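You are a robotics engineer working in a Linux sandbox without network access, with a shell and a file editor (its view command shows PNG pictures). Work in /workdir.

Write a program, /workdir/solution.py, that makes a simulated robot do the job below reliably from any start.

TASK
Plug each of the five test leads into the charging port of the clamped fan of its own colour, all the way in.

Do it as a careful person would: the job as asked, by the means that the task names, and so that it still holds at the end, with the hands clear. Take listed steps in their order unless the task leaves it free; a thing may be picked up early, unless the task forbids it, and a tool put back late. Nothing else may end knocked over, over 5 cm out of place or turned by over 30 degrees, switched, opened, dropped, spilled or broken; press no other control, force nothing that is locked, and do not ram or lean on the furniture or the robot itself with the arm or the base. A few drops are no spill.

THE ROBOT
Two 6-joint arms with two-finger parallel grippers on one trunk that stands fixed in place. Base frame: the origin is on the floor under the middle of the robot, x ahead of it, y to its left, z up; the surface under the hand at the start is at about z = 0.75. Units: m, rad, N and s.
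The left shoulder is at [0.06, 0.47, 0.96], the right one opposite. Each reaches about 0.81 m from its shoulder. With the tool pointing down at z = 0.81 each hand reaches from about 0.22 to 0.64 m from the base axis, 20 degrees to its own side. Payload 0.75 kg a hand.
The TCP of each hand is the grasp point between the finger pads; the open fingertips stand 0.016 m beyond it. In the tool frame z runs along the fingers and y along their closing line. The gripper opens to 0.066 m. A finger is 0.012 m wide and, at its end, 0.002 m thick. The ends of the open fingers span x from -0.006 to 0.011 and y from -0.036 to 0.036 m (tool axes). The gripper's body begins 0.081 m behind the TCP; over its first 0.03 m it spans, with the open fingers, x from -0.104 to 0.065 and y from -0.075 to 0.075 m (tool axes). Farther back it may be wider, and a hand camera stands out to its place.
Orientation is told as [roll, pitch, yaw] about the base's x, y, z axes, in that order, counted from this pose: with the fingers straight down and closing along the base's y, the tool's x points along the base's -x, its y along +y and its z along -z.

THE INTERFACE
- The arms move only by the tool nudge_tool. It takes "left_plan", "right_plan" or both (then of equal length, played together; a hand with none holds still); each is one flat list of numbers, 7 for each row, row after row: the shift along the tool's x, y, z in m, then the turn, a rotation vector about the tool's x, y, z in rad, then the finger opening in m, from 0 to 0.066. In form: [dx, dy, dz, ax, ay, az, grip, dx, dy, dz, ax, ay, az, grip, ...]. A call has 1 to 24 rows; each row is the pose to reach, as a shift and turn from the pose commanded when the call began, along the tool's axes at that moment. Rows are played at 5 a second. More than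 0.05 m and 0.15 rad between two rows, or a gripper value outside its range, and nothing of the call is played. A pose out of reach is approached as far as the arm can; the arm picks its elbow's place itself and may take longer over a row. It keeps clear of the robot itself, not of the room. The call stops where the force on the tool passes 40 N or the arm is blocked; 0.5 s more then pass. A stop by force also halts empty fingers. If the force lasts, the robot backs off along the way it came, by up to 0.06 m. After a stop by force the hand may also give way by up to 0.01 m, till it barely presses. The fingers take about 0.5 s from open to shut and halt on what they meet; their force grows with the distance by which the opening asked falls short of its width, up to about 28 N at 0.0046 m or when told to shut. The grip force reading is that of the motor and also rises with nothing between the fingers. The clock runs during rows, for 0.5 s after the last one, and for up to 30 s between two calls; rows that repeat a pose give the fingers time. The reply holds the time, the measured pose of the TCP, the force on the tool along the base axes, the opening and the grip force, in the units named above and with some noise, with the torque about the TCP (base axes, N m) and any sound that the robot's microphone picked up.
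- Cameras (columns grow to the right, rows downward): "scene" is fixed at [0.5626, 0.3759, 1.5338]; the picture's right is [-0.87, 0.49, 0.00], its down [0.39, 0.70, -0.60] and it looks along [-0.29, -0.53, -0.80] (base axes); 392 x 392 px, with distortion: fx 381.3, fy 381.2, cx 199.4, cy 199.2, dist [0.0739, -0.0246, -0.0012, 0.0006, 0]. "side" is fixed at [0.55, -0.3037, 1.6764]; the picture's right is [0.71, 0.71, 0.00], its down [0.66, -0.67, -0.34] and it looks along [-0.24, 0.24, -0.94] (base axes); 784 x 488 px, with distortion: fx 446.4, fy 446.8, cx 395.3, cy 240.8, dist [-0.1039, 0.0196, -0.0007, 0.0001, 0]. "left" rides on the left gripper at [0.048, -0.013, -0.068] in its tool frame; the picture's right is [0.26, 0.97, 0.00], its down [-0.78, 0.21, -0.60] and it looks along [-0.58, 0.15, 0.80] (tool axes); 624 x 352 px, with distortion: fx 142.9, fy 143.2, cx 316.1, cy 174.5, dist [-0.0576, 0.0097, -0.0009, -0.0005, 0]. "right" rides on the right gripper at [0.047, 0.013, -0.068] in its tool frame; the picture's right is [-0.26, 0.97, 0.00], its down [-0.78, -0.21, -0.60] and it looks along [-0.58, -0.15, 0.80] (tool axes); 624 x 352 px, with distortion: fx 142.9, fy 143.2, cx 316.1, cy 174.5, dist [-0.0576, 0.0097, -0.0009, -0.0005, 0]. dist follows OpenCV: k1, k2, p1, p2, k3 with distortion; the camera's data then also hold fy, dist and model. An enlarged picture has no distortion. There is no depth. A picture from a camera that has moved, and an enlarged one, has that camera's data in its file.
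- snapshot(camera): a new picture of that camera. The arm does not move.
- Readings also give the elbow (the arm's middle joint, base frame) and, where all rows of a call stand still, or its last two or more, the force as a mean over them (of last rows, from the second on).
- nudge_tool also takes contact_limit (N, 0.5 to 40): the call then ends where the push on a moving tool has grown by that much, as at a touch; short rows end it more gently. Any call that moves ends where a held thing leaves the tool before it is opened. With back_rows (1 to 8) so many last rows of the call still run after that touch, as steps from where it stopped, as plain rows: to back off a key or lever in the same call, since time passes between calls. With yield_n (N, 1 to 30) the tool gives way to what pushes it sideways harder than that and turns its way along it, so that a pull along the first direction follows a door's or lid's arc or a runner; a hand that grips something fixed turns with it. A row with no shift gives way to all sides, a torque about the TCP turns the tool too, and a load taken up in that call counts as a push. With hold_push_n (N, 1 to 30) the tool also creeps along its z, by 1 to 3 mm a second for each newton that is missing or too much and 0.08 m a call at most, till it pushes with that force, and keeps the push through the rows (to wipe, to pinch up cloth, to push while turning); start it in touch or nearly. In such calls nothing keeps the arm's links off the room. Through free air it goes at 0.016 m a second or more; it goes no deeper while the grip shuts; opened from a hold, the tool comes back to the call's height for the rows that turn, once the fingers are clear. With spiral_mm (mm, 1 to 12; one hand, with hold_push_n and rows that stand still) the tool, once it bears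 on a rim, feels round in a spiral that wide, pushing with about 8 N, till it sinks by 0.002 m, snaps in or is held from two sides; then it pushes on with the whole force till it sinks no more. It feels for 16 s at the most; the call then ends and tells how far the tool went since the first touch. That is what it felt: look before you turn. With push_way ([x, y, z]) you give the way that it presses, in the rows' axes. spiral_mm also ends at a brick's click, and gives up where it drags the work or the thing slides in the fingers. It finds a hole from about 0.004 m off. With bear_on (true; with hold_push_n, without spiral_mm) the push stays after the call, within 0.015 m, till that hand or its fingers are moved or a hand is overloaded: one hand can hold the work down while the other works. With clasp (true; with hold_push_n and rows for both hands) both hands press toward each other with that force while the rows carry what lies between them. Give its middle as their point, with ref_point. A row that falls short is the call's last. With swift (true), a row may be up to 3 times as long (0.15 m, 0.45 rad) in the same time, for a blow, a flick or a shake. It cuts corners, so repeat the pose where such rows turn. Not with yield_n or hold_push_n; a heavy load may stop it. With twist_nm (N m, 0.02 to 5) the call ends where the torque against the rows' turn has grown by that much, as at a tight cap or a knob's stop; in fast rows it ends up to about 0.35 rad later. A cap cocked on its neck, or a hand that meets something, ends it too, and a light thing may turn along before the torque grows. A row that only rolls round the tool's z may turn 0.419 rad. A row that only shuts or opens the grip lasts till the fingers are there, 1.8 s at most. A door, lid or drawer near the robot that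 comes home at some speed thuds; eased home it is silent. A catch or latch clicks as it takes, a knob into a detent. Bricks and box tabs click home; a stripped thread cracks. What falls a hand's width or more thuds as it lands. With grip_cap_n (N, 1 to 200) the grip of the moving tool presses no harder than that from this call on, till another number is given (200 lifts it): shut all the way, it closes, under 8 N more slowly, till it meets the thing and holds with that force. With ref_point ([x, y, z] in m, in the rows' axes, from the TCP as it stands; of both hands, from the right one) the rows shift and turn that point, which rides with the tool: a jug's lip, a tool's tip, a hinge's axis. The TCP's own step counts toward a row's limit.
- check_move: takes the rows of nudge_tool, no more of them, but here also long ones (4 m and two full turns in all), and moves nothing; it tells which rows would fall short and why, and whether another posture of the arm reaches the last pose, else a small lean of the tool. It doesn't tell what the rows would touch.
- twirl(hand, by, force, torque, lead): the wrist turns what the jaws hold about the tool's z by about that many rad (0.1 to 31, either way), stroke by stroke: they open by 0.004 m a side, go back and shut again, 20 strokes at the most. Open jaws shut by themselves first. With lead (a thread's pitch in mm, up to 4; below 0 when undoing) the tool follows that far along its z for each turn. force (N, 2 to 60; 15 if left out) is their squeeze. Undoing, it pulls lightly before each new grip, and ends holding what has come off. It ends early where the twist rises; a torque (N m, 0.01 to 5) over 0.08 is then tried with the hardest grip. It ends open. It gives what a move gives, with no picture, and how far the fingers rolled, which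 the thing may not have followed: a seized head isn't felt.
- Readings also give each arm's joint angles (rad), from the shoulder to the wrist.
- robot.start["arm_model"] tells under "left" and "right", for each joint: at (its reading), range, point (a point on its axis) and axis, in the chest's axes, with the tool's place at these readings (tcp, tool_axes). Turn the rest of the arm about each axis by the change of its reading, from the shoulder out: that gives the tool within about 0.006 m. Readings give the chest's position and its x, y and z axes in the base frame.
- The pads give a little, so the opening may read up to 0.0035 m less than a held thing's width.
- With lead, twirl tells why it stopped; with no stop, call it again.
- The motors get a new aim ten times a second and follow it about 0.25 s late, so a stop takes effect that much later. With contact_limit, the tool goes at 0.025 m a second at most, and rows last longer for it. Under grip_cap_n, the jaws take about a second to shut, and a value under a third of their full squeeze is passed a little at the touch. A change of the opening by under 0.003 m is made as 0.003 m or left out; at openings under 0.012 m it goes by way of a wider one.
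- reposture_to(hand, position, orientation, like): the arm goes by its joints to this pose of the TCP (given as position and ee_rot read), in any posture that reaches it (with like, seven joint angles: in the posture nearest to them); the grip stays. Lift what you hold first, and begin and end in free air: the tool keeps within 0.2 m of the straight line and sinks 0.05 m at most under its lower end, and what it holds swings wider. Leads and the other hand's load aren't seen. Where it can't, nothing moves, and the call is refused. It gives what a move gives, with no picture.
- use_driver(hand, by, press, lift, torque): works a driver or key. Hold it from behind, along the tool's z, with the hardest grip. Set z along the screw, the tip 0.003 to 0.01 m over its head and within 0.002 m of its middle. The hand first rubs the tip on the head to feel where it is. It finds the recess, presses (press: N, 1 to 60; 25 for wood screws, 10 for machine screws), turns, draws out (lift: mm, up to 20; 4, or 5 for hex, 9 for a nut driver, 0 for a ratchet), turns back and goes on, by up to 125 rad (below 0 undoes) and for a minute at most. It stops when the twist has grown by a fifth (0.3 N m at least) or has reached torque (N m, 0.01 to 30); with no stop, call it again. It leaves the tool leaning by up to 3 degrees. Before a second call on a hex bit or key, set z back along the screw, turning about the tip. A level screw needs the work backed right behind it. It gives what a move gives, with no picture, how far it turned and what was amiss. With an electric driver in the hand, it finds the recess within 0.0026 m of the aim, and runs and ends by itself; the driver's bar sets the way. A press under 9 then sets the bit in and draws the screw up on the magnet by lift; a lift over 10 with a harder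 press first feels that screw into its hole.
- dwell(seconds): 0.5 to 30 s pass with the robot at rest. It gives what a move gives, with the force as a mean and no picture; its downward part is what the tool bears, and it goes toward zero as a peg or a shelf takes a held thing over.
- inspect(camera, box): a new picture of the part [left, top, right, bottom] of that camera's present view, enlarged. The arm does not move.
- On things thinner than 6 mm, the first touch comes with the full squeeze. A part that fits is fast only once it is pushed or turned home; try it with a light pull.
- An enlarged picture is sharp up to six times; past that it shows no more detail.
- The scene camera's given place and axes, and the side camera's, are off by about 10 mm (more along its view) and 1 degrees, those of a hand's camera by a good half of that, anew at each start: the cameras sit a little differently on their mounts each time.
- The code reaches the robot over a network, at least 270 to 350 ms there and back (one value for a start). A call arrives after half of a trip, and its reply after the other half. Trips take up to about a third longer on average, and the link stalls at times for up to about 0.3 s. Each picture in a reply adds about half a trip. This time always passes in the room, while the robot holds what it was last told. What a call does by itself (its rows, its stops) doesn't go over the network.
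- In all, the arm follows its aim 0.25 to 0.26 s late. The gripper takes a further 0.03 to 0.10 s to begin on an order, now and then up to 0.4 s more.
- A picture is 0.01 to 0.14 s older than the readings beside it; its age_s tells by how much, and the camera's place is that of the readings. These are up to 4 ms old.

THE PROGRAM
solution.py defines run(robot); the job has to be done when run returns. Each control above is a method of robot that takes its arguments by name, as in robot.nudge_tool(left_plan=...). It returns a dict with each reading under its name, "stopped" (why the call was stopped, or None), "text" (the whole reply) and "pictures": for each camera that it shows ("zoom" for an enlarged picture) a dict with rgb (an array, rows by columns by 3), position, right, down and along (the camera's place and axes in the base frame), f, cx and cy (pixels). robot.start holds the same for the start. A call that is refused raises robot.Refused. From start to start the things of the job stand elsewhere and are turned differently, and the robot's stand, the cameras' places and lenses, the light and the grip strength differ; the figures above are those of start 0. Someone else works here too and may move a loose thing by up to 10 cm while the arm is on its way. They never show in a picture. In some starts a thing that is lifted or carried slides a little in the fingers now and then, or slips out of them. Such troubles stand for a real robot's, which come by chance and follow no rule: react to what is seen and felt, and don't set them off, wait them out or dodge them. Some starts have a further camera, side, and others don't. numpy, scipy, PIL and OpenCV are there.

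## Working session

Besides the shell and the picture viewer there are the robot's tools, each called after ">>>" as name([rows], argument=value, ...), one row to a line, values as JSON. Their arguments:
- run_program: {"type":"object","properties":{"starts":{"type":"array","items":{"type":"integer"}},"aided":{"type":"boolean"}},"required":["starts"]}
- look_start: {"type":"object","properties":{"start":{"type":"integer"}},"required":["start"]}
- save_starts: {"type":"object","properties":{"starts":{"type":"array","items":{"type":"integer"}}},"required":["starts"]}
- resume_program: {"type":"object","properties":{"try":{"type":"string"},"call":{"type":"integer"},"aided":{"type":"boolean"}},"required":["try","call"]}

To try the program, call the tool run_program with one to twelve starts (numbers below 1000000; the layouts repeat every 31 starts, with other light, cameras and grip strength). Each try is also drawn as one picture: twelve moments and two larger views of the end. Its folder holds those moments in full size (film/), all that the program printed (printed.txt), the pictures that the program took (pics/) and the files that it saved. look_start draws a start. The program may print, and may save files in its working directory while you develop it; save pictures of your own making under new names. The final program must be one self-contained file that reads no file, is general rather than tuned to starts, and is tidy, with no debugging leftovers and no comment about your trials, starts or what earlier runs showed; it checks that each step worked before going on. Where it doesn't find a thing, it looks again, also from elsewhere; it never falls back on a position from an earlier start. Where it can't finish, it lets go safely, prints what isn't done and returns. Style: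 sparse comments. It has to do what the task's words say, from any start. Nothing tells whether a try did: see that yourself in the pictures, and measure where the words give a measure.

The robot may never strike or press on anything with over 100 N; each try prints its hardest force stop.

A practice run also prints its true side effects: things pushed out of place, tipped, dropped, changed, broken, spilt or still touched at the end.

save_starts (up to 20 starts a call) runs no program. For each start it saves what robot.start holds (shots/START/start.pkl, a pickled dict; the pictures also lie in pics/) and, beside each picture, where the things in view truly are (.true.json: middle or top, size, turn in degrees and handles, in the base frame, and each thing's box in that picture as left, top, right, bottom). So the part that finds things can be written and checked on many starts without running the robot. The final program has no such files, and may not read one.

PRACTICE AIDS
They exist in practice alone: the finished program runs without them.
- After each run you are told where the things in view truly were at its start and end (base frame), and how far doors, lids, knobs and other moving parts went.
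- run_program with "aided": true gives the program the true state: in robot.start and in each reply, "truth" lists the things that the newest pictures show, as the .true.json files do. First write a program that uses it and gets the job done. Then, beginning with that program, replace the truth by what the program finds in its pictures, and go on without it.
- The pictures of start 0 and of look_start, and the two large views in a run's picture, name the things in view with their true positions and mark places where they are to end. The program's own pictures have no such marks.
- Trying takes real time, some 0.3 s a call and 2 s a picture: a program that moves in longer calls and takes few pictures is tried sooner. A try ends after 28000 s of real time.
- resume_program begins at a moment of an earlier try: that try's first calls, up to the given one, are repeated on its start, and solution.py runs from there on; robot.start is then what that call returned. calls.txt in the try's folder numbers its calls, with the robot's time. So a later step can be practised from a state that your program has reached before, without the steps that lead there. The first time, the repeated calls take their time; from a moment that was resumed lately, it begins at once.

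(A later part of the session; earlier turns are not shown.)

>>> run_program(starts=[35,41,40,33,64,37], aided=true)

```text
start 35: the program ran to its end; ended at 3059 s after 2173 calls; force stops 0; side effects: none; picture: runs/039_start35/film.png
truly, at the start (base frame, m): black test lead middle [0.401, 0.178, 0.753]; black plug middle [0.397, 0.153, 0.754], turned -87.0 degrees; pink test lead middle [0.409, 0.112, 0.753]; pink plug middle [0.419, 0.093, 0.754], turned -94.0 degrees; white test lead middle [0.411, 0.025, 0.753]; white plug middle [0.43, 0.001, 0.754], turned -95.0 degrees; blue test lead middle [0.415, -0.077, 0.753]; blue plug middle [0.444, -0.113, 0.754], turned -95.0 degrees; yellow test lead middle [0.412, -0.147, 0.753]; yellow plug middle [0.434, -0.167, 0.754], turned -84.0 degrees
truly, at the end (base frame, m): black test lead middle [0.419, 0.131, 0.783]; black plug middle [0.441, 0.08, 0.817], turned -90.0 degrees; pink test lead middle [0.439, 0.125, 0.762]; pink plug middle [0.46, 0.106, 0.757], turned -21.0 degrees; white test lead middle [0.42, -0.027, 0.789]; white plug middle [0.441, -0.08, 0.817], turned -90.0 degrees; blue test lead middle [0.419, -0.105, 0.783]; blue plug middle [0.441, -0.16, 0.817], turned -90.0 degrees; yellow test lead middle [0.438, -0.063, 0.776]; yellow plug middle [0.441, 0.0, 0.817], turned -90.0 degrees
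plan 0
blue lead: the hand was stopped while carrying
pink lead: the hand was stopped while carrying
black lead: the fingers did not close on the plug
black lead: the fingers did not close on the plug
pink lead: the plug is out of reach
pink lead: the plug is out of reach
pink lead: the plug is out of reach
pink lead: the plug is out of reach
pink lead: the plug is out of reach
black lead: the hand was stopped
black lead: the plug is out of reach
black lead: the hand was stopped
black lead: the plug is out of reach
black lead: the plug is out of reach
black lead: the plug is out of reach
black lead: the hand was stopped
pink lead: the fingers did not close on the plug
pink lead: the plug is out of reach
pink lead: the fingers did not close on the plug
Not plugged in: pink, black

start 41: the program ran to its end; ended at 1572 s after 948 calls; force stops 0; side effects: none; picture: runs/039_start41/film.png
truly, at the start (base frame, m): black test lead middle [0.356, 0.212, 0.753]; black plug middle [0.365, 0.172, 0.754], turned -95.0 degrees; pink test lead middle [0.346, 0.152, 0.753]; pink plug middle [0.32, 0.129, 0.754], turned -87.0 degrees; white test lead middle [0.366, 0.051, 0.753]; white plug middle [0.396, 0.023, 0.754], turned -86.0 degrees; blue test lead middle [0.364, -0.034, 0.753]; blue plug middle [0.389, -0.069, 0.754], turned -90.0 degrees; yellow test lead middle [0.349, -0.089, 0.753]; yellow plug middle [0.34, -0.117, 0.754], turned -95.0 degrees
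truly, at the end (base frame, m): black test lead middle [0.37, 0.183, 0.787]; black plug middle [0.391, 0.13, 0.817], turned -90.0 degrees; pink test lead middle [0.383, 0.2, 0.783]; pink plug middle [0.391, 0.21, 0.817], turned -90.0 degrees; white test lead middle [0.389, 0.006, 0.754]; white plug middle [0.411, 0.002, 0.754], turned -22.0 degrees; blue test lead middle [0.37, -0.059, 0.783]; blue plug middle [0.391, -0.11, 0.817], turned -90.0 degrees; yellow test lead middle [0.395, -0.007, 0.769]; yellow plug middle [0.391, 0.05, 0.817], turned -90.0 degrees
plan 2
black lead: the hand was stopped while carrying
yellow lead: the hand was stopped while carrying
white lead: the plug is out of reach
white lead: the plug is out of reach
white lead: the plug was not found
white lead: the plug is out of reach
white lead: the plug is out of reach
white lead: the plug is out of reach
white lead: the plug is out of reach
white lead: the plug was not found
white lead: the plug is out of reach
Not plugged in: white

start 40: the program ran to its end; ended at 937 s after 564 calls; force stops 1, the hardest at 40 N; side effects: none; picture: runs/039_start40/film.png
truly, at the start (base frame, m): black test lead middle [0.363, 0.166, 0.753]; black plug middle [0.389, 0.138, 0.754], turned -89.0 degrees; pink test lead middle [0.361, 0.097, 0.753]; pink plug middle [0.38, 0.069, 0.754], turned -94.0 degrees; white test lead middle [0.353, 0.021, 0.753]; white plug middle [0.355, -0.005, 0.754], turned -93.0 degrees; blue test lead middle [0.368, -0.045, 0.753]; blue plug middle [0.391, -0.062, 0.754], turned -91.0 degrees; yellow test lead middle [0.367, -0.122, 0.753]; yellow plug middle [0.391, -0.142, 0.754], turned -96.0 degrees
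truly, at the end (base frame, m): black test lead middle [0.369, 0.135, 0.785]; black plug middle [0.391, 0.08, 0.817], turned -90.0 degrees; pink test lead middle [0.38, 0.153, 0.779]; pink plug middle [0.391, 0.16, 0.817], turned -90.0 degrees; white test lead middle [0.37, -0.026, 0.787]; white plug middle [0.391, -0.08, 0.817], turned -90.0 degrees; blue test lead middle [0.412, -0.133, 0.77]; blue plug middle [0.386, -0.199, 0.755], turned -67.0 degrees; yellow test lead middle [0.395, -0.057, 0.773]; yellow plug middle [0.391, 0.0, 0.817], turned -90.0 degrees
plan 1
white lead: the hand was stopped while carrying
yellow lead: the hand was stopped while carrying
yellow lead: the fingers did not close on the plug
yellow lead: the hand was stopped while carrying
blue lead: the plug is out of reach
blue lead: the plug is out of reach
blue lead: the plug is out of reach
blue lead: the plug is out of reach
blue lead: the plug is out of reach
blue lead: the plug is out of reach
blue lead: the plug is out of reach
blue lead: the plug is out of reach
blue lead: the plug is out of reach
Not plugged in: blue

start 33: the program ran to its end; ended at 688 s after 434 calls; force stops 0; side effects: none; picture: runs/039_start33/film.png
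truly, at the start (base frame, m): black test lead middle [0.348, 0.163, 0.753]; black plug middle [0.333, 0.122, 0.754], turned -92.0 degrees; pink test lead middle [0.364, 0.099, 0.753]; pink plug middle [0.391, 0.093, 0.754], turned -91.0 degrees; white test lead middle [0.347, 0.015, 0.753]; white plug middle [0.327, -0.016, 0.754], turned -90.0 degrees; blue test lead middle [0.351, -0.059, 0.753]; blue plug middle [0.346, -0.089, 0.754], turned -95.0 degrees; yellow test lead middle [0.348, -0.14, 0.753]; yellow plug middle [0.334, -0.172, 0.754], turned -96.0 degrees
truly, at the end (base frame, m): black test lead middle [0.37, 0.136, 0.788]; black plug middle [0.391, 0.08, 0.817], turned -90.0 degrees; pink test lead middle [0.379, 0.152, 0.778]; pink plug middle [0.391, 0.16, 0.817], turned -90.0 degrees; white test lead middle [0.377, -0.035, 0.776]; white plug middle [0.39, -0.08, 0.817], turned -90.0 degrees; blue test lead middle [0.37, -0.104, 0.787]; blue plug middle [0.391, -0.16, 0.817], turned -90.0 degrees; yellow test lead middle [0.388, -0.06, 0.774]; yellow plug middle [0.391, 0.0, 0.817], turned -90.0 degrees
plan 3
pink lead: the hand was stopped while carrying
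yellow lead: the hand was stopped while carrying
yellow lead: the fingers did not close on the plug
All five leads are plugged in.

start 64: the program ran to its end; ended at 708 s after 460 calls; force stops 0; side effects: none; picture: runs/039_start64/film.png
truly, at the start (base frame, m): black test lead middle [0.348, 0.163, 0.753]; black plug middle [0.333, 0.122, 0.754], turned -92.0 degrees; pink test lead middle [0.364, 0.099, 0.753]; pink plug middle [0.391, 0.093, 0.754], turned -91.0 degrees; white test lead middle [0.347, 0.015, 0.753]; white plug middle [0.327, -0.016, 0.754], turned -90.0 degrees; blue test lead middle [0.351, -0.059, 0.753]; blue plug middle [0.346, -0.089, 0.754], turned -95.0 degrees; yellow test lead middle [0.348, -0.14, 0.753]; yellow plug middle [0.334, -0.172, 0.754], turned -96.0 degrees
truly, at the end (base frame, m): black test lead middle [0.369, 0.129, 0.781]; black plug middle [0.39, 0.079, 0.816], turned -88.0 degrees; pink test lead middle [0.379, 0.152, 0.778]; pink plug middle [0.391, 0.16, 0.817], turned -91.0 degrees; white test lead middle [0.371, -0.023, 0.79]; white plug middle [0.391, -0.08, 0.817], turned -90.0 degrees; blue test lead middle [0.37, -0.107, 0.784]; blue plug middle [0.391, -0.16, 0.817], turned -90.0 degrees; yellow test lead middle [0.389, -0.06, 0.774]; yellow plug middle [0.391, 0.0, 0.817], turned -90.0 degrees
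plan 4
pink lead: the hand was stopped while carrying
yellow lead: the hand was stopped while carrying
All five leads are plugged in.

start 37: the program ran to its end; ended at 605 s after 376 calls; force stops 0; side effects: none; picture: runs/039_start37/film.png
truly, at the start (base frame, m): black test lead middle [0.356, 0.219, 0.753]; black plug middle [0.366, 0.188, 0.754], turned -91.0 degrees; pink test lead middle [0.351, 0.161, 0.753]; pink plug middle [0.342, 0.137, 0.754], turned -97.0 degrees; white test lead middle [0.348, 0.082, 0.753]; white plug middle [0.326, 0.061, 0.754], turned -94.0 degrees; blue test lead middle [0.368, -0.033, 0.753]; blue plug middle [0.4, -0.062, 0.754], turned -85.0 degrees; yellow test lead middle [0.347, -0.107, 0.753]; yellow plug middle [0.331, -0.142, 0.754], turned -83.0 degrees
truly, at the end (base frame, m): black test lead middle [0.38, 0.199, 0.8]; black plug middle [0.391, 0.13, 0.817], turned -91.0 degrees; pink test lead middle [0.381, 0.202, 0.786]; pink plug middle [0.391, 0.21, 0.817], turned -90.0 degrees; white test lead middle [0.372, 0.021, 0.789]; white plug middle [0.391, -0.03, 0.817], turned -90.0 degrees; blue test lead middle [0.369, -0.055, 0.786]; blue plug middle [0.391, -0.11, 0.817], turned -90.0 degrees; yellow test lead middle [0.39, -0.01, 0.776]; yellow plug middle [0.391, 0.05, 0.817], turned -90.0 degrees
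plan 5
pink lead: the hand was stopped while carrying
yellow lead: the hand was stopped while carrying
All five leads are plugged in.
```

```bash
cd /workdir; ls; wc -l src/*.py; cat build.sh; ls runs | tail -5; ls old
```

```text
__pycache__
brief.sh
build.sh
dev
embed.py
give.pkl
mont.py
odd.sh
old
pics
runs
shots
show.py
solution.py
src
start0
v
  200 src/a_geom.py
  222 src/b_arm.py
   42 src/c_port.py
   75 src/d_survey.py
  185 src/e_plug.py
  152 src/f_find.py
  375 src/g_hand.py
  311 src/h_job.py
 1562 total
#!/bin/bash
# usage: build.sh [dev/exp.py]  -> solution.py
cd /workdir
if [ -z "$1" ]; then cat src/*.py > solution.py; else cat src/*.py dev/rec.py "$@" > solution.py; fi
python3 -m py_compile solution.py
039_start35
039_start37
039_start40
039_start41
039_start64
an1.py
an2.py
an3.py
an4.py
an5.py
an6.py
dev.py
fing.py
kin.py
lib0.py
plot.py
portfit.py
src_018
src_020
src_023
src_032
src_034
src_035
src_038
t.py
```

```bash
cd /workdir; cat src/a_geom.py src/b_arm.py
```

```text
"""Plugs five coloured test leads into the charging ports of the clamped fans of the same colour."""
import contextlib
import copy
import itertools
import re

import cv2
import numpy as np
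from scipy.optimize import linear_sum_assignment
from scipy.spatial.transform import Rotation

X, Y, Z = np.eye(3)
FINGERS_DOWN = np.diag([-1.0, 1.0, -1.0])
JOINTS = [0, 1, 3, 4, 5, 6]
STIFFNESS = np.array([75, 230, 170, 50, 120, 10.0])
PLAY = np.array([0.0043, 0.011, 0.006, 0.001, 0.0005, 0.003])
WRIST_DRIFT = 0.00126
OPEN, RELEASE = 0.066, 0.028
REACH = 0.975
FINGERTIP = np.array([0.0025, 0, 0.016])
CAMERA_CORNER, PEDESTAL = (0.065, 0, -0.081), (0.182, 0.838)
PALM = [(x, y, -0.081) for x in np.linspace(-0.104, 0.065, 12) for y in np.linspace(-0.075, 0.075, 11)]
TABLE, CLEAR_HEIGHT = 0.75, 0.88
PITCH = -0.35

# Sizes of the equipment.
PORT_HALF, PORT_RIM = np.array([0.0048, 0.00185]), 0.00073
PORT_HEIGHT, PORT_PITCH = 0.0665, 0.08
MOUTH, ENTERED = 0.0003, 0.003
HANDLE = np.array([0.1, 0.042, 0.032])
TIP, TIP_CHAMFER = np.array([0.0065, 0.0083, 0.0026]), np.array([0.00186, 0.00084, 0.00084])
BODY, BODY_ROUND = np.array([0.024, 0.0125, 0.0085]), 0.002
RELIEF = 0.007
PLUG_MIDDLE = -(TIP[0] + BODY[0] / 2) * X
LYING = BODY[2] / 2 - PORT_HEIGHT
GROMMET, CORD = np.array([0.05, 0.02, -0.0585]), 0.225
SPOT_X = -0.056

# The bench mat's redness and blueness; the lowest and highest redness, blueness and brightness of each colour.
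MAT = (-0.23, -0.125)
COLOURS = {"pink": [(0.1, -0.17, -0.7), (1.5, 0.17, 3)],
           "yellow": [(-0.07, -4, -0.6), (0.7, -0.28, 3)],
           "blue": [(-1.5, 0.11, -0.45), (-0.07, 1.5, 3)],
           "white": [(-0.1, -0.1, 0.2), (0.1, 0.1, 3)],
           "black": [(-0.11, -0.06, -1.8), (0.1, 0.16, 0.0)]}
TINTED = ("pink", "yellow", "blue")


# ---------------------------------------------------------------- geometry

def turn(vector):
    return cv2.Rodrigues(np.asarray(vector, float))[0]


def pose(rotation=np.eye(3), position=(0, 0, 0)):
    T = np.eye(4)
    T[:3, :3], T[:3, 3] = rotation, position
    return T


def twist(v):
    return pose(turn(v[3:6]), v[:3])


def inverse(T):
    return pose(T[:3, :3].T, -T[:3, :3].T @ T[:3, 3])


def apply(T, points):
    return np.asarray(points, float) @ T[:3, :3].T + T[:3, 3]


def difference(A, B):
    """Shift and turn, in base axes, from pose A to pose B."""
    return np.r_[B[:3, 3] - A[:3, 3], Rotation.from_matrix(B[:3, :3] @ A[:3, :3].T).as_rotvec()]


def moved(T, step):
    return pose(turn(step[3:6]) @ T[:3, :3] if len(step) > 3 else T[:3, :3], T[:3, 3] + step[:3])


def heading(T):
    return np.arctan2(T[1, 0], T[0, 0])


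def norm(v):
    return float(np.linalg.norm(v))


def attitude(pitch, yaw=0.0):
    return turn(yaw * Z) @ turn(pitch * Y) @ FINGERS_DOWN


def grid(*axes):
    return np.array(list(itertools.product(*axes)))


def span(reach, step):
    return np.arange(-round(reach / step), round(reach / step) + 1) * step


def fit(residuals, x, mean, sigma, rounds=5, soft=2.0):
    """Robust Gauss-Newton fit with a Gaussian prior. Returns the estimate and its covariance."""
    x, sigma = np.array(x, float), np.asarray(sigma, float)
    for _ in range(rounds):
        r = residuals(x)
        J = np.array([residuals(x + 1e-3 * step) - r for step in np.diag(sigma)]).T * 1e3
        weights = 1 / (1 + (r / soft) ** 2)
        information = J.T @ (weights[:, None] * J) + np.eye(len(x))
        x -= sigma * np.linalg.solve(information, J.T @ (weights * r) + (x - mean) / sigma)
    return x, np.linalg.inv(information) * np.outer(sigma, sigma)


class View:
    """A picture, its lens, and the camera's pose as the motors read it."""

    def __init__(self, picture):
        self.rgb = np.asarray(picture["rgb"], np.float32)
        self.f = np.array([picture["f"], picture.get("fy", picture["f"])], float)
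        self.c = np.array([picture["cx"], picture["cy"]], float)
        self.dist = picture.get("dist")
        axes = np.array([picture["right"], picture["down"], picture["along"]], float).T
        self.read = pose(Rotation.from_matrix(axes).as_matrix(), picture["position"])
        self.size = np.array(self.rgb.shape[1::-1])

    def project(self, points):
        """Pixels of points given in the camera's frame."""
        xy = points[..., :2] / np.maximum(points[..., 2:], 1e-4)
        if self.dist is not None:
            k1, k2, p1, p2 = self.dist[:4]
            x, y = xy[..., 0], xy[..., 1]
            r2 = np.minimum(x * x + y * y, 9.0)
            k = 1 + k1 * r2 + k2 * r2 * r2
            xy = np.stack([x * k + 2 * p1 * x * y + p2 * (r2 + 2 * x * x),
                           y * k + p1 * (r2 + 2 * y * y) + 2 * p2 * x * y], -1)
        return xy * self.f + self.c

    def at(self, joints, width):
        """This lens with the arm in another posture."""
        view = copy.copy(self)
        view.joints, view.width = joints, width
        return view

    def holds(self, uv, margin=0):
        return np.all((uv >= margin) & (uv <= self.size - 1 - margin), -1)

    def sample(self, uv, image=None):
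        uv = np.asarray(uv, np.float32)
        return cv2.remap(self.rgb if image is None else image, uv[..., 0], uv[..., 1], cv2.INTER_LINEAR,
                         borderMode=cv2.BORDER_REPLICATE)


def hull(uv):
    return cv2.convexHull(uv.astype(np.float32), returnPoints=False).ravel()


def depth_in(polygon, uv):
    """How far each pixel lies inside a convex polygon; negative outside."""
    edges = np.roll(polygon, -1, 0) - polygon
    normals = np.stack([-edges[:, 1], edges[:, 0]], 1) / (np.linalg.norm(edges, axis=1)[:, None] + 1e-9)
    normals *= np.sign(((polygon.mean(0) - polygon) * normals).sum(1))[:, None]
    return (uv @ normals.T - (polygon * normals).sum(1)).min(-1)


def outline(view, corners, spacing):
    """Points along the silhouette of a convex solid: mixing weights of its corners, and outward normals."""
    uv = view.project(corners)
    ring = hull(uv)
    ends = np.roll(ring, -1)
    lengths = np.linalg.norm(uv[ends] - uv[ring], axis=1)
    stations = np.r_[0, np.cumsum(lengths)]
    along = np.arange(spacing / 2, stations[-1], spacing)
    edge = np.searchsorted(stations, along) - 1
    share = (along - stations[edge]) / lengths[edge]
    a, b = ring[edge], ends[edge]
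    share = share / corners[b, 2] / (share / corners[b, 2] + (1 - share) / corners[a, 2])
    weights = np.zeros((len(along), len(corners)))
    weights[np.arange(len(along)), a] = 1 - share
    weights[np.arange(len(along)), b] = share
    tangents = (uv[b] - uv[a]) / lengths[edge, None]
    normals = np.stack([tangents[:, 1], -tangents[:, 0]], 1)
    normals *= np.sign(((uv[a] - uv[ring].mean(0)) * normals).sum(1))[:, None]
    return weights, normals


def profiles(view, image, uv, normals, reach, width=2):
    """Image values along each normal at half-pixel steps, averaged a little along the edge."""
    offsets = np.arange(-reach, reach + 0.01, 0.5)
    line = uv[:, None] + offsets[:, None] * normals[:, None]
    tangents = normals[:, None, ::-1] * [1, -1]
    return offsets, np.mean([view.sample(line + t * tangents, image) for t in range(-width, width + 1)], 0)


def peaks(offsets, strength):
    """Sub-sample place and height of the highest value in each row."""
    rows = np.arange(len(strength))
    best = np.clip(strength.argmax(1), 1, len(offsets) - 2)
    left, mid, right = (strength[rows, best + k] for k in (-1, 0, 1))
    shift = np.clip(0.5 * (left - right) / np.minimum(left - 2 * mid + right, -1e-9), -1, 1)
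    return offsets[best] + shift * (offsets[1] - offsets[0]), mid


# ---------------------------------------------------------------- arms

class Chain:
    """Kinematics of one arm."""

    def __init__(self, start, side):
        model = start["arm_model"][side]
        chest = np.array(start["chest position"], float)
        self.rest = np.array(model["at"])[JOINTS]
        self.points = np.array(model["point"])[JOINTS] + chest
        self.axes = np.array([axis / norm(axis) for axis in np.array(model["axis"])[JOINTS]])
        self.home = pose(Rotation.from_matrix(np.transpose(model["tool_axes"])).as_matrix(), model["tcp"] + chest)

    def stretch(self, tool):
        """The wrist's distance from the shoulder at this pose, as a share of the arm's full length."""
        shoulder, elbow, wrist = self.points[[1, 2, 4]]
        return norm(apply(tool @ inverse(self.home), wrist) - shoulder) / (norm(elbow - shoulder) + norm(wrist - elbow))

    def links(self, joints):
        frames = [np.eye(4)]
        for axis, point, angle in zip(self.axes, self.points, joints - self.rest):
            R = turn(axis * angle)
            frames.append(frames[-1] @ pose(R, point - R @ point))
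        return frames

    def tool(self, joints):
        return self.links(joints)[-1] @ self.home

    def jacobian(self, joints, point=(0, 0, 0)):
        """Motion of a point of the tool, and the tool's turn, for each joint."""
        frames = self.links(joints)
        axes = np.array([T[:3, :3] @ axis for T, axis in zip(frames, self.axes)])
        pivots = np.array([apply(T, p) for T, p in zip(frames, self.points)])
        return np.vstack([np.cross(axes, apply(frames[-1] @ self.home, point) - pivots).T, axes.T])

    def solve(self, target, joints):
        joints = np.array(joints, float)
        for _ in range(40):
            error = difference(self.tool(joints), target)
            if np.abs(error).max() < 1e-6:
                break
            J = self.jacobian(joints)
            step = np.linalg.solve(J.T @ J + 1e-7 * np.eye(6), J.T @ error)
            joints += step * min(1, 0.3 / np.abs(step).max())
        return joints


class Arm:
    """An arm and its camera. `read` and `aim` are as the motors have them; all other poses are calibrated."""

    def __init__(self, robot, side):
        self.robot, self.side = robot, side
        self.sign = 1 if side == "left" else -1
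        self.chain = Chain(robot.start, side)
        self.offsets = np.zeros(6)
        self.take(robot.start)
        self.aim, self.grip = self.read, OPEN
        self.followed, self.sag, self.load = self.joints, np.zeros(6), np.zeros(6)
        self.sounds, self.short = "", None
        self.lens = View(robot.start["pictures"][side])
        self.mount = inverse(self.read) @ self.lens.read
        self.mounts_read = [self.mount]
        self.cast = colour_cast(self.lens.rgb)

    def take(self, reply):
        side = self.side
        self.read = pose(Rotation.from_euler("xyz", reply[side + "_ee_rot"]).as_matrix() @ FINGERS_DOWN,
                         reply[side + "_position"])
        self.joints = self.chain.solve(self.read, np.array(reply[side + "_joint angles"])[JOINTS])
        self.width = reply[side + "_width"]
        self.force = np.array(reply[side + "_wrist_force"], float)

    @property
    def tool(self):
        return self.chain.tool(self.joints + self.offsets)

    def camera(self, view=None):
        return self.chain.tool((self.joints if view is None else view.joints) + self.offsets) @ self.mount

    def joints_for(self, target):
        return self.chain.solve(target, self.joints + self.offsets) - self.offsets

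    def rows(self, aims):
        steps = [difference(np.eye(4), inverse(self.aim) @ T) for T in aims]
        return {self.side + "_plan": [float(x) for step in steps for x in (*step, self.grip)]}

    def play(self, aims, trust=1.0):
        """Commands the poses in turn, passing over any that are out of reach. False if the arm was stopped.

        Also tracks where play alone would leave the joints, and by how much they sag from there."""
        while aims:
            lead = self.path(aims[:1], 0.04)[:-1]
            part = (lead + aims)[:24]
            reply = self.robot.nudge_tool(**self.rows(part))
            self.take(reply)
            self.sounds += "".join(line for line in reply["text"].splitlines() if line.startswith("heard"))
            self.short = short = re.search(r"out of reach.*?row (\d+)", reply["text"])
            if short or reply["stopped"]:
                self.aim, self.followed, self.load = self.read, self.joints, np.zeros(6)
            else:
                for self.aim in part[-5:]:
                    commanded = self.chain.solve(self.aim, self.joints)
                    self.followed = np.clip(self.followed, commanded - PLAY, commanded + PLAY)
                self.sag += trust * (self.followed - self.joints - self.load - self.sag)
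            if reply["stopped"]:
                return False
            aims = aims[max(1, (int(short[1]) if short else 24) - len(lead)):]
        return True

    def path(self, aims, pace):
        poses, last = [], self.aim
        for aim in aims:
            step = difference(last, aim)
            count = int(max(norm(step[:3]) / pace, norm(step[3:]) / min(0.12, 8 * pace))) + 1
            poses += [moved(last, step * k / count) for k in range(1, count + 1)]
            last = aim
        return poses

    def go(self, *targets, pace=0.035, rest=0):
        poses = self.path([self.chain.tool(self.joints_for(T)) for T in targets], pace)
        return self.play(poses + poses[-1:] * rest)

    def steer(self, target):
        """One short, exact step."""
        goal = self.joints_for(target)
        aim = self.chain.tool(goal + self.sag + self.load + PLAY * np.clip((goal - self.joints) / 0.001, -1, 1))
        poses = self.path([aim], 0.004)
        return self.play(poses + poses[-1:], 0.5)

    def add_push(self, point, way, newtons):
        """Makes the next steps push with a point of the tool, without bending the soft joints aside.

        Once the first joint is near its limit, further force goes straight away from the shoulder."""
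        if abs(self.sag[0] + self.load[0]) > 0.098:
            way = (apply(self.tool, point) - self.chain.points[1]) * [1, 1, 0]
        self.load += self.chain.jacobian(self.joints + self.offsets, point)[:3].T @ way / norm(way) * newtons / STIFFNESS

    def drift(self, newtons):
        """How far the reading moves aside under such a push; this grows with the error of the wrist's bend."""
        return WRIST_DRIFT * self.sign * self.offsets[4] * newtons * Y

    def relax(self):
        self.load = np.zeros(6)
        self.play(self.path([self.chain.tool(self.joints + self.sag)], 0.008), 0.0)

        self.grip = opening
        if not self.play([self.aim] * 2, 0.0):
            self.play([self.aim] * 2, 0.0)

    def look(self, at=None, zoom=6.0):
        """A picture; enlarged around the point `at` if one is given."""
        if at is None:
            reply = self.robot.snapshot(camera=self.side)
        else:
            half = self.lens.size / zoom / 2
            middle = np.clip(self.lens.project(apply(inverse(self.camera()), at)), half, self.lens.size - half)
            corner = np.round(middle - half)
            box = np.r_[corner, np.minimum(corner + np.round(2 * half), self.lens.size)]
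            reply = self.robot.inspect(camera=self.side, box=[int(edge) for edge in box])
        view = View(next(iter(reply["pictures"].values())))
        view.rgb = balanced(view.rgb, self.cast)
        self.mounts_read.append(inverse(self.read) @ view.read)
        mount = np.median(self.mounts_read, 0)
        mount[:3, :3] = Rotation.from_matrix(mount[:3, :3]).as_matrix()
        view.joints = self.chain.solve(view.read @ inverse(mount), self.joints)
        view.width = self.width
        return view


# ---------------------------------------------------------------- fingers

def finger(width, sign, length=0.03):
    """Corners of the end of a finger, in the tool's frame."""
    tip = np.array([[0.005, 0, 0], [-0.005, 0, 0], [0.005, 0.0016, 0], [-0.005, 0.0016, 0]])
    taper = np.array([[0.194, 0.096, -1], [-0.351, 0.096, -1], [0.194, 0.45, -1], [-0.351, 0.45, -1]])
    return (np.vstack([tip, tip + length * taper]) + FINGERTIP + [0, width / 2, 0]) * [1, sign, 1]


def finger_edges(view, mount, spacing):
    """Points of the fingertips' silhouettes in the tool's frame, and their normals in the picture."""
    points, normals = [], []
    for sign in (-1, 1):
        corners = finger(view.width, sign)
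        weights, outward = outline(view, apply(inverse(mount), corners), spacing)
        near_tip = (weights @ corners)[:, 2] > FINGERTIP[2] - 0.022
        points.append((weights @ corners)[near_tip])
        normals.append(outward[near_tip])
    return np.vstack(points), np.vstack(normals)


def fit_mount(views, nominal):
    """The camera's true place on the hand, from the fingers' outlines, and the share of them that fits."""
    images = [np.sqrt(view.rgb[..., 1]) for view in views]
    shifts = grid(span(0.01, 0.001), span(0.01, 0.001), span(0.021, 0.003))
    scores = np.zeros(len(shifts))
    for view, image in zip(views, images):
        points, normals = finger_edges(view, nominal, 10)
        uv = view.project(apply(inverse(nominal), points) - shifts[:, None])
        blurred = cv2.GaussianBlur(image, (0, 0), 2.5)
        step = view.sample(uv + 5 * normals, blurred) - view.sample(uv - 5 * normals, blurred)
        scores += (np.maximum(np.clip(step, 0, 1.5), np.clip(-step, 0, 1.0)) * view.holds(uv, 5)).sum(1)
    x = np.r_[shifts[scores.argmax()], 0, 0, 0]
    for reach in (10, 5, 3):
        edges = []
        for view, image in zip(views, images):
            points, normals = finger_edges(view, nominal @ twist(x), 4)
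            uv = view.project(apply(inverse(nominal @ twist(x)), points))
            offsets, values = profiles(view, cv2.GaussianBlur(image, (0, 0), 0.8), uv, normals, reach)
            slope = np.gradient(values, axis=1)
            found = uv + peaks(offsets, np.maximum(slope, -0.6 * slope))[0][:, None] * normals
            seen = view.holds(uv, reach)
            edges.append((view, points[seen], normals[seen], found[seen]))

        def residuals(x):
            T = inverse(nominal @ twist(x))
            return np.concatenate([((v.project(apply(T, p)) - uv) * n).sum(1) for v, p, n, uv in edges])

        x, _ = fit(residuals, x, 0, [0.004, 0.004, 0.008, 0.007, 0.007, 0.007], soft=reach / 4)
    return nominal @ twist(x), np.mean(np.abs(residuals(x)) < 1)
```

```bash
cd /workdir; cat src/h_job.py
```

```text
# ---------------------------------------------------------------- the job

def side_of(plug):
    return apply(plug, PLUG_MIDDLE)[1]


def excess(value, scale):
    return (max(value, 0.0) / scale) ** 2


class Job:
    def __init__(self, robot):
        self.robot = robot
        self.hands = [Hand(robot, side) for side in ("left", "right")]
        self.active = None
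        self.ports, self.anchors, self.lying, self.origins = {}, {}, {}, {}
        self.latched, self.seated = set(), set()
        self.misses = {colour: [] for colour in COLOURS}
        self.failures, self.helps = dict.fromkeys(COLOURS, 0), dict.fromkeys(COLOURS, 0)

    def use(self, hand):
        if self.active not in (None, hand):
            self.active.park()
        self.active = hand
        return hand

    def prepare(self):
        for hand in self.hands:
            hand.park()
        tables = []
        for hand in self.hands:
            self.use(hand).find_fingers()
            self.ports = {colour: index for index, colour in enumerate(hand.find_fixture())}
            log(hand.arm.side, ' '.join(self.ports), hand.survey.agreeing(), len(hand.survey.sightings) - 5, mm(hand.survey.x[:6]), mm(hand.survey.x[12:16]))
            tables.append(hand.scan(0.1 * hand.arm.sign, ()))
        cords = sum(table.cords() for table in tables)
        self.anchors = {colour: grommet(index) for colour, index in zip(COLOURS, linear_sum_assignment(-cords)[1])}
        log('anchors', linear_sum_assignment(-cords)[1], cords.max(1).round(2))
        self.origins = {colour: anchor[1] for colour, anchor in self.anchors.items()}
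        self.note(tables)

    def waiting(self):
        return [colour for colour in self.ports if colour not in self.seated]

    def filled(self):
        return [self.ports[colour] for colour in self.seated]

    def home(self, colour):
        return port_pose(self.ports[colour], TIP[0])

    # Finding plugs

    def sightings(self, tables):
        """The likeliest place of each plug that is still to be found, as (score, pose)."""
        best = {}
        for table in tables:
            for score, colour, plug in table.plugs(self.waiting()):
                score -= 0.3 * sum(norm((plug - miss)[:2, 3]) < 0.015 for miss in self.misses[colour])
                tethered = norm(apply(plug, PLUG_MIDDLE) - self.anchors[colour]) < CORD + 0.02
                if tethered and colour not in self.lying and score > best.get(colour, (0.45,))[0]:
                    best[colour] = (score, plug)
        return best

    def note(self, tables):
        for colour, (score, plug) in self.sightings(tables).items():
            log('  seen', colour, round(score, 2), mm(apply(plug, PLUG_MIDDLE)[:2]), round(heading(plug), 2), level=2)
            if score > 0.65:
                self.lying[colour] = plug

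    def search(self, colour, y):
        """Looks for a plug from several places, and last of all in its port."""
        self.lying.pop(colour, None)
        anchor, tables, score = self.anchors[colour][1], [], 0.0
        for y in (y, anchor - 0.04 * np.sign(y - anchor), anchor - 0.12, anchor + 0.1):
            station = pose(attitude(PITCH), (0, y, 0))
            hand = min(self.hands, key=lambda hand: max(hand.stretch(station), 0.95) + 1e-3 * (hand is not self.active))
            tables.append(self.use(hand).scan(y, self.filled()))
            score, plug = self.sightings(tables).get(colour, (0.0, None))
            if score > 0.8:
                break
        if score:
            log('  seen', colour, round(score, 2), mm(apply(plug, PLUG_MIDDLE)[:2]), round(heading(plug), 2), level=2)
            self.lying[colour] = plug
            return
        self.misses[colour] = []
        if not self.confirm(colour):
            raise Trouble("the plug was not found")

    # Planning

    def overhang(self, colour, y):
        """How much this lead, once plugged in, hinders picking up a plug that lies at y."""
        port, anchor = side_of(self.home(colour)), self.anchors[colour][1]
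        toward = np.sign(port - anchor)
        under = min(0.06 + (port - y) * toward, max((y - anchor) * toward - 0.015, 0.06 - abs(y - port)))
        return min(excess(under, 0.015), 6.0)

    def spot_cost(self, colour, y, places, done):
        """How bad it is to lay a plug at y, with the loose plugs at `places` and the leads in `done` plugged in."""
        anchor = self.anchors[colour][1]
        cost = sum(self.overhang(other, y) for other in done) + 2 * ((y - anchor) * (places[colour] - anchor) < 0)
        cost += excess(abs(y - anchor) - 0.09, 0.03) + excess(abs(y) - 0.23, 0.01)
        cost += sum(excess(0.035 - abs(y - place), 0.01) for other, place in places.items() if other != colour)
        return cost + sum(excess(0.022 - abs(y - anchor[1]), 0.025 if other in done else 0.01)
                          for other, anchor in self.anchors.items())

    def rehearse(self, order):
        """The cost of plugging in this order, and its steps; a plug that a lead would cover is moved aside first."""
        places = {colour: side_of(self.lying[colour]) for colour in order}
        cost, steps, done = 0.0, [], list(self.seated)
        for colour in order:
            port = side_of(self.home(colour))
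            beyond = port + np.sign(port - self.anchors[colour][1]) * np.array([0.043, 0.052, 0.063])
            beyond = np.r_[beyond, -0.223, 0.223]
            for other in order[order.index(colour) + 1:]:
                effort, y = min((1 + self.overhang(colour, y) + self.spot_cost(other, y, places, done), y) for y in beyond)
                hindrance = self.overhang(colour, places[other]) * (1 + 9 * self.helps[other])
                cost += min(effort, hindrance)
                if effort + self.failures[other] < hindrance:
                    places[other] = y
                    steps.append((other, y))
            start = places.pop(colour)
            cost += 0.1 * sum((side_of(self.home(other)) - start) * (side_of(self.home(other)) - port) < 0 for other in done)
            swept = sorted((start, port, self.anchors[colour][1]))
            cost += sum(swept[0] < place < swept[2] for place in places.values())
            steps.append((colour, None))
            done.append(colour)
        return cost, steps

    def in_the_way(self, colour):
        """The leads to take out again for a plug that keeps failing: the one beside it, after any that cross that one."""
        if colour not in self.lying or not self.seated or self.failures[colour] < 3 + 3 * self.helps[colour]:
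            return []
        gap, nearest = min((abs(side_of(self.lying[colour]) - side_of(self.home(other))), other) for other in self.seated)
        crossing = [other for other in self.seated - {nearest} if self.overhang(other, self.origins[nearest]) > 3]
        return crossing + [nearest] if gap < 0.06 else []

    def choose(self, plugs, steepest, hands=None):
        """The hand and grip that suit a plug at all these places, or None."""
        options = [(*hand.best_grip(plugs, self.filled(), steepest), hand) for hand in hands or self.hands]
        cost, grip, hand = min(options, key=lambda option: option[0] + 0.01 * (option[2] is not self.active))
        return None if grip is None else (hand, grip)

    def free_spots(self, colour, near):
        """Places to lay a plug, best first."""
        places = {other: side_of(plug) for other, plug in self.lying.items() if other in self.waiting()}
        places[colour] = self.anchors[colour][1]
        ys = sorted(span(0.24, 0.008), key=lambda y: self.spot_cost(colour, y, places, self.seated) + 10 * abs(y - near))
        return [lying_at(SPOT_X, y) for y in ys[:30]]

    # Doing

    def take(self, colour, goal, steepest):
        """Looks closely at a plug and picks it up for the goal. None if it lay elsewhere and the plan needs redoing."""
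        guess = self.lying[colour]
        hand, grip = self.choose([guess, goal], steepest)
        log('TAKE', colour, hand.arm.side, 'pitch', round(np.arcsin(grip[0, 2]), 2), 'to', mm(goal[:3, 3]))
        if goal[2, 3] > LYING:
            self.use(hand).preview(self.ports[colour], grip)
        plug = self.use(hand).measure_lying(guess, grip, colour, max(0.25, 0.45 - 0.1 * self.failures[colour]))
        if plug is None:
            self.misses[colour].append(guess)
            self.search(colour, side_of(guess))
            return None
        poses = [levelled(plug, share) for share in (1, 0.6, 0.3)[self.failures[colour] // 2 % 3:]]
        plug = self.lying[colour] = next((T for T in poses if self.choose([T, goal], steepest)), poses[-1])
        choice = self.choose([plug, goal], steepest, [hand])
        change = choice and difference(guess @ grip, plug @ choice[1])
        if choice is None or norm(change[:3]) > 0.016 or norm(change[3:]) > 0.4:
            return None
        del self.lying[colour]
        self.misses[colour] = []
        hand.pick(plug, choice[1], colour)
        return hand

    def move(self, colour, spots):
        """Lays a plug at the first of these spots that it can be brought to and plugged in from."""
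        spot = next((spot for spot in spots if self.choose([self.lying[colour], spot], -0.75)
                     and self.choose([spot, self.home(colour)], -0.65)), None)
        if spot is None:
            self.misses[colour].append(self.lying.pop(colour))
            raise Trouble("the plug is out of reach")
        hand = self.take(colour, spot, -0.75)
        if hand:
            hand.lay_down(spot, self.filled())
            self.search(colour, side_of(spot))

    def plug_in(self, colour):
        y = side_of(self.lying[colour])
        if not self.choose([self.lying[colour], self.home(colour)], -0.65):
            return self.move(colour, self.free_spots(colour, y))
        hand = self.take(colour, self.home(colour), -0.65)
        if hand:
            self.origins[colour] = y
            hand.bring(port_pose(self.ports[colour], -0.018), self.filled())
            self.insert(hand, colour)
            if not self.confirm(colour):
                raise Trouble("the plug did not stay in")

    def insert(self, hand, colour):
        self.latched.discard(colour)
        if hand.insert(self.ports[colour]):
            self.latched.add(colour)

    def confirm(self, colour):
        """Looks whether a plug is straight and all the way in; grips and pushes it anew if not, or if it never snapped."""
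        self.seated.discard(colour)
        index, home = self.ports[colour], [self.home(colour)]
        for regrips in range(4):
            others = [hand for hand in self.hands if hand is not self.active]
            hand, grip = regrips > 0 and self.choose(home, -0.65, others) or self.choose(home, -0.65)
            found = self.use(hand).measure_seated(index, grip, colour)
            if found is None:
                break
            plug, shortfall = found
            if shortfall < 0.002 and colour in self.latched or shortfall < 0.001 and regrips > 1:
                self.latched.add(colour)
                self.seated.add(colour)
                return True
            if regrips < 3:
                hand.grasp(plug, grip, colour)
                self.insert(hand, colour)
        self.latched.discard(colour)
        return False

    def unplug(self, colour):
        """Takes a lead out again and lays it back where it came from."""
        index, home = self.ports[colour], self.home(colour)
        self.seated.discard(colour)
        self.latched.discard(colour)
        log('TROUBLE unplug', colour)
        for spot in self.free_spots(colour, self.origins[colour]):
            if choice := self.choose([home, spot], -0.65):
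                hand, grip = choice
                if found := self.use(hand).measure_seated(index, grip, colour):
                    hand.grasp(found[0], grip, colour)
                    hand.pull_out(index)
                    hand.lay_down(spot, self.filled())
                return self.search(colour, side_of(spot))

    def set_down(self):
        """Frees the hand after a trouble: a plug that is still held is laid on the table."""
        hand = self.active
        if hand is None or hand.held is None:
            return
        with contextlib.suppress(Trouble, self.robot.Refused):
            if hand.arm.width > 0.0095:
                spots = [spot for spot in self.free_spots(hand.colour, side_of(hand.plug()))
                         if hand.stretch(spot @ inverse(hand.held)) < REACH]
                if spots:
                    hand.lay_down(spots[0], self.filled())
        if hand.held is not None:
            hand.let_go()

    def attempt(self, colour, action, *arguments):
        try:
            action(colour, *arguments)
        except (Trouble, self.robot.Refused) as trouble:
            print(f"{colour} lead: {trouble}")
            log('TROUBLE', colour, trouble)
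            self.failures[colour] += 1
            self.set_down()

    def step(self):
        """Does the next thing. False if there is nothing left to try."""
        hopeful = [colour for colour in self.waiting() if self.failures[colour] < 9]
        lost = [colour for colour in hopeful if colour not in self.lying]
        known = [colour for colour in hopeful if colour in self.lying]
        hindered = [colour for colour in hopeful if self.in_the_way(colour)]
        if hindered:
            for other in self.in_the_way(hindered[0]):
                self.attempt(other, self.unplug)
            self.helps[hindered[0]] += 1
            self.lying.pop(hindered[0], None)
        elif lost and (not known or self.failures[lost[0]] < 5):
            self.attempt(lost[0], self.search, self.anchors[lost[0]][1] - 0.03)
        elif known:
            cost, steps = min(map(self.rehearse, itertools.permutations(known)), key=lambda plan: plan[0])
            log('plan', round(cost, 2), ' '.join(c + ('' if y is None else '>%d' % (y * 1000)) for c, y in steps))
            colour, y = steps[0]
            if y is None:
                self.attempt(colour, self.plug_in)
            else:
                self.attempt(colour, self.move, [lying_at(SPOT_X, y)])
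        return bool(hopeful)

    def work(self):
        self.prepare()
        for _ in range(90):
            if not self.step():
                before = len(self.seated)
                for colour in sorted(self.seated, key=self.ports.get, reverse=self.active.arm.sign > 0):
                    self.attempt(colour, self.confirm)
                if len(self.seated) == before:
                    return


def run(robot):
    job = Job(robot)
    try:
        job.work()
    except (Trouble, robot.Refused) as trouble:
        print("Stopped:", trouble)
    finally:
        job.set_down()
        if job.active:
            job.active.park()
    missing = [colour for colour in COLOURS if colour not in job.seated]
    print("Not plugged in: " + ", ".join(missing) if missing else "All five leads are plugged in.")
```

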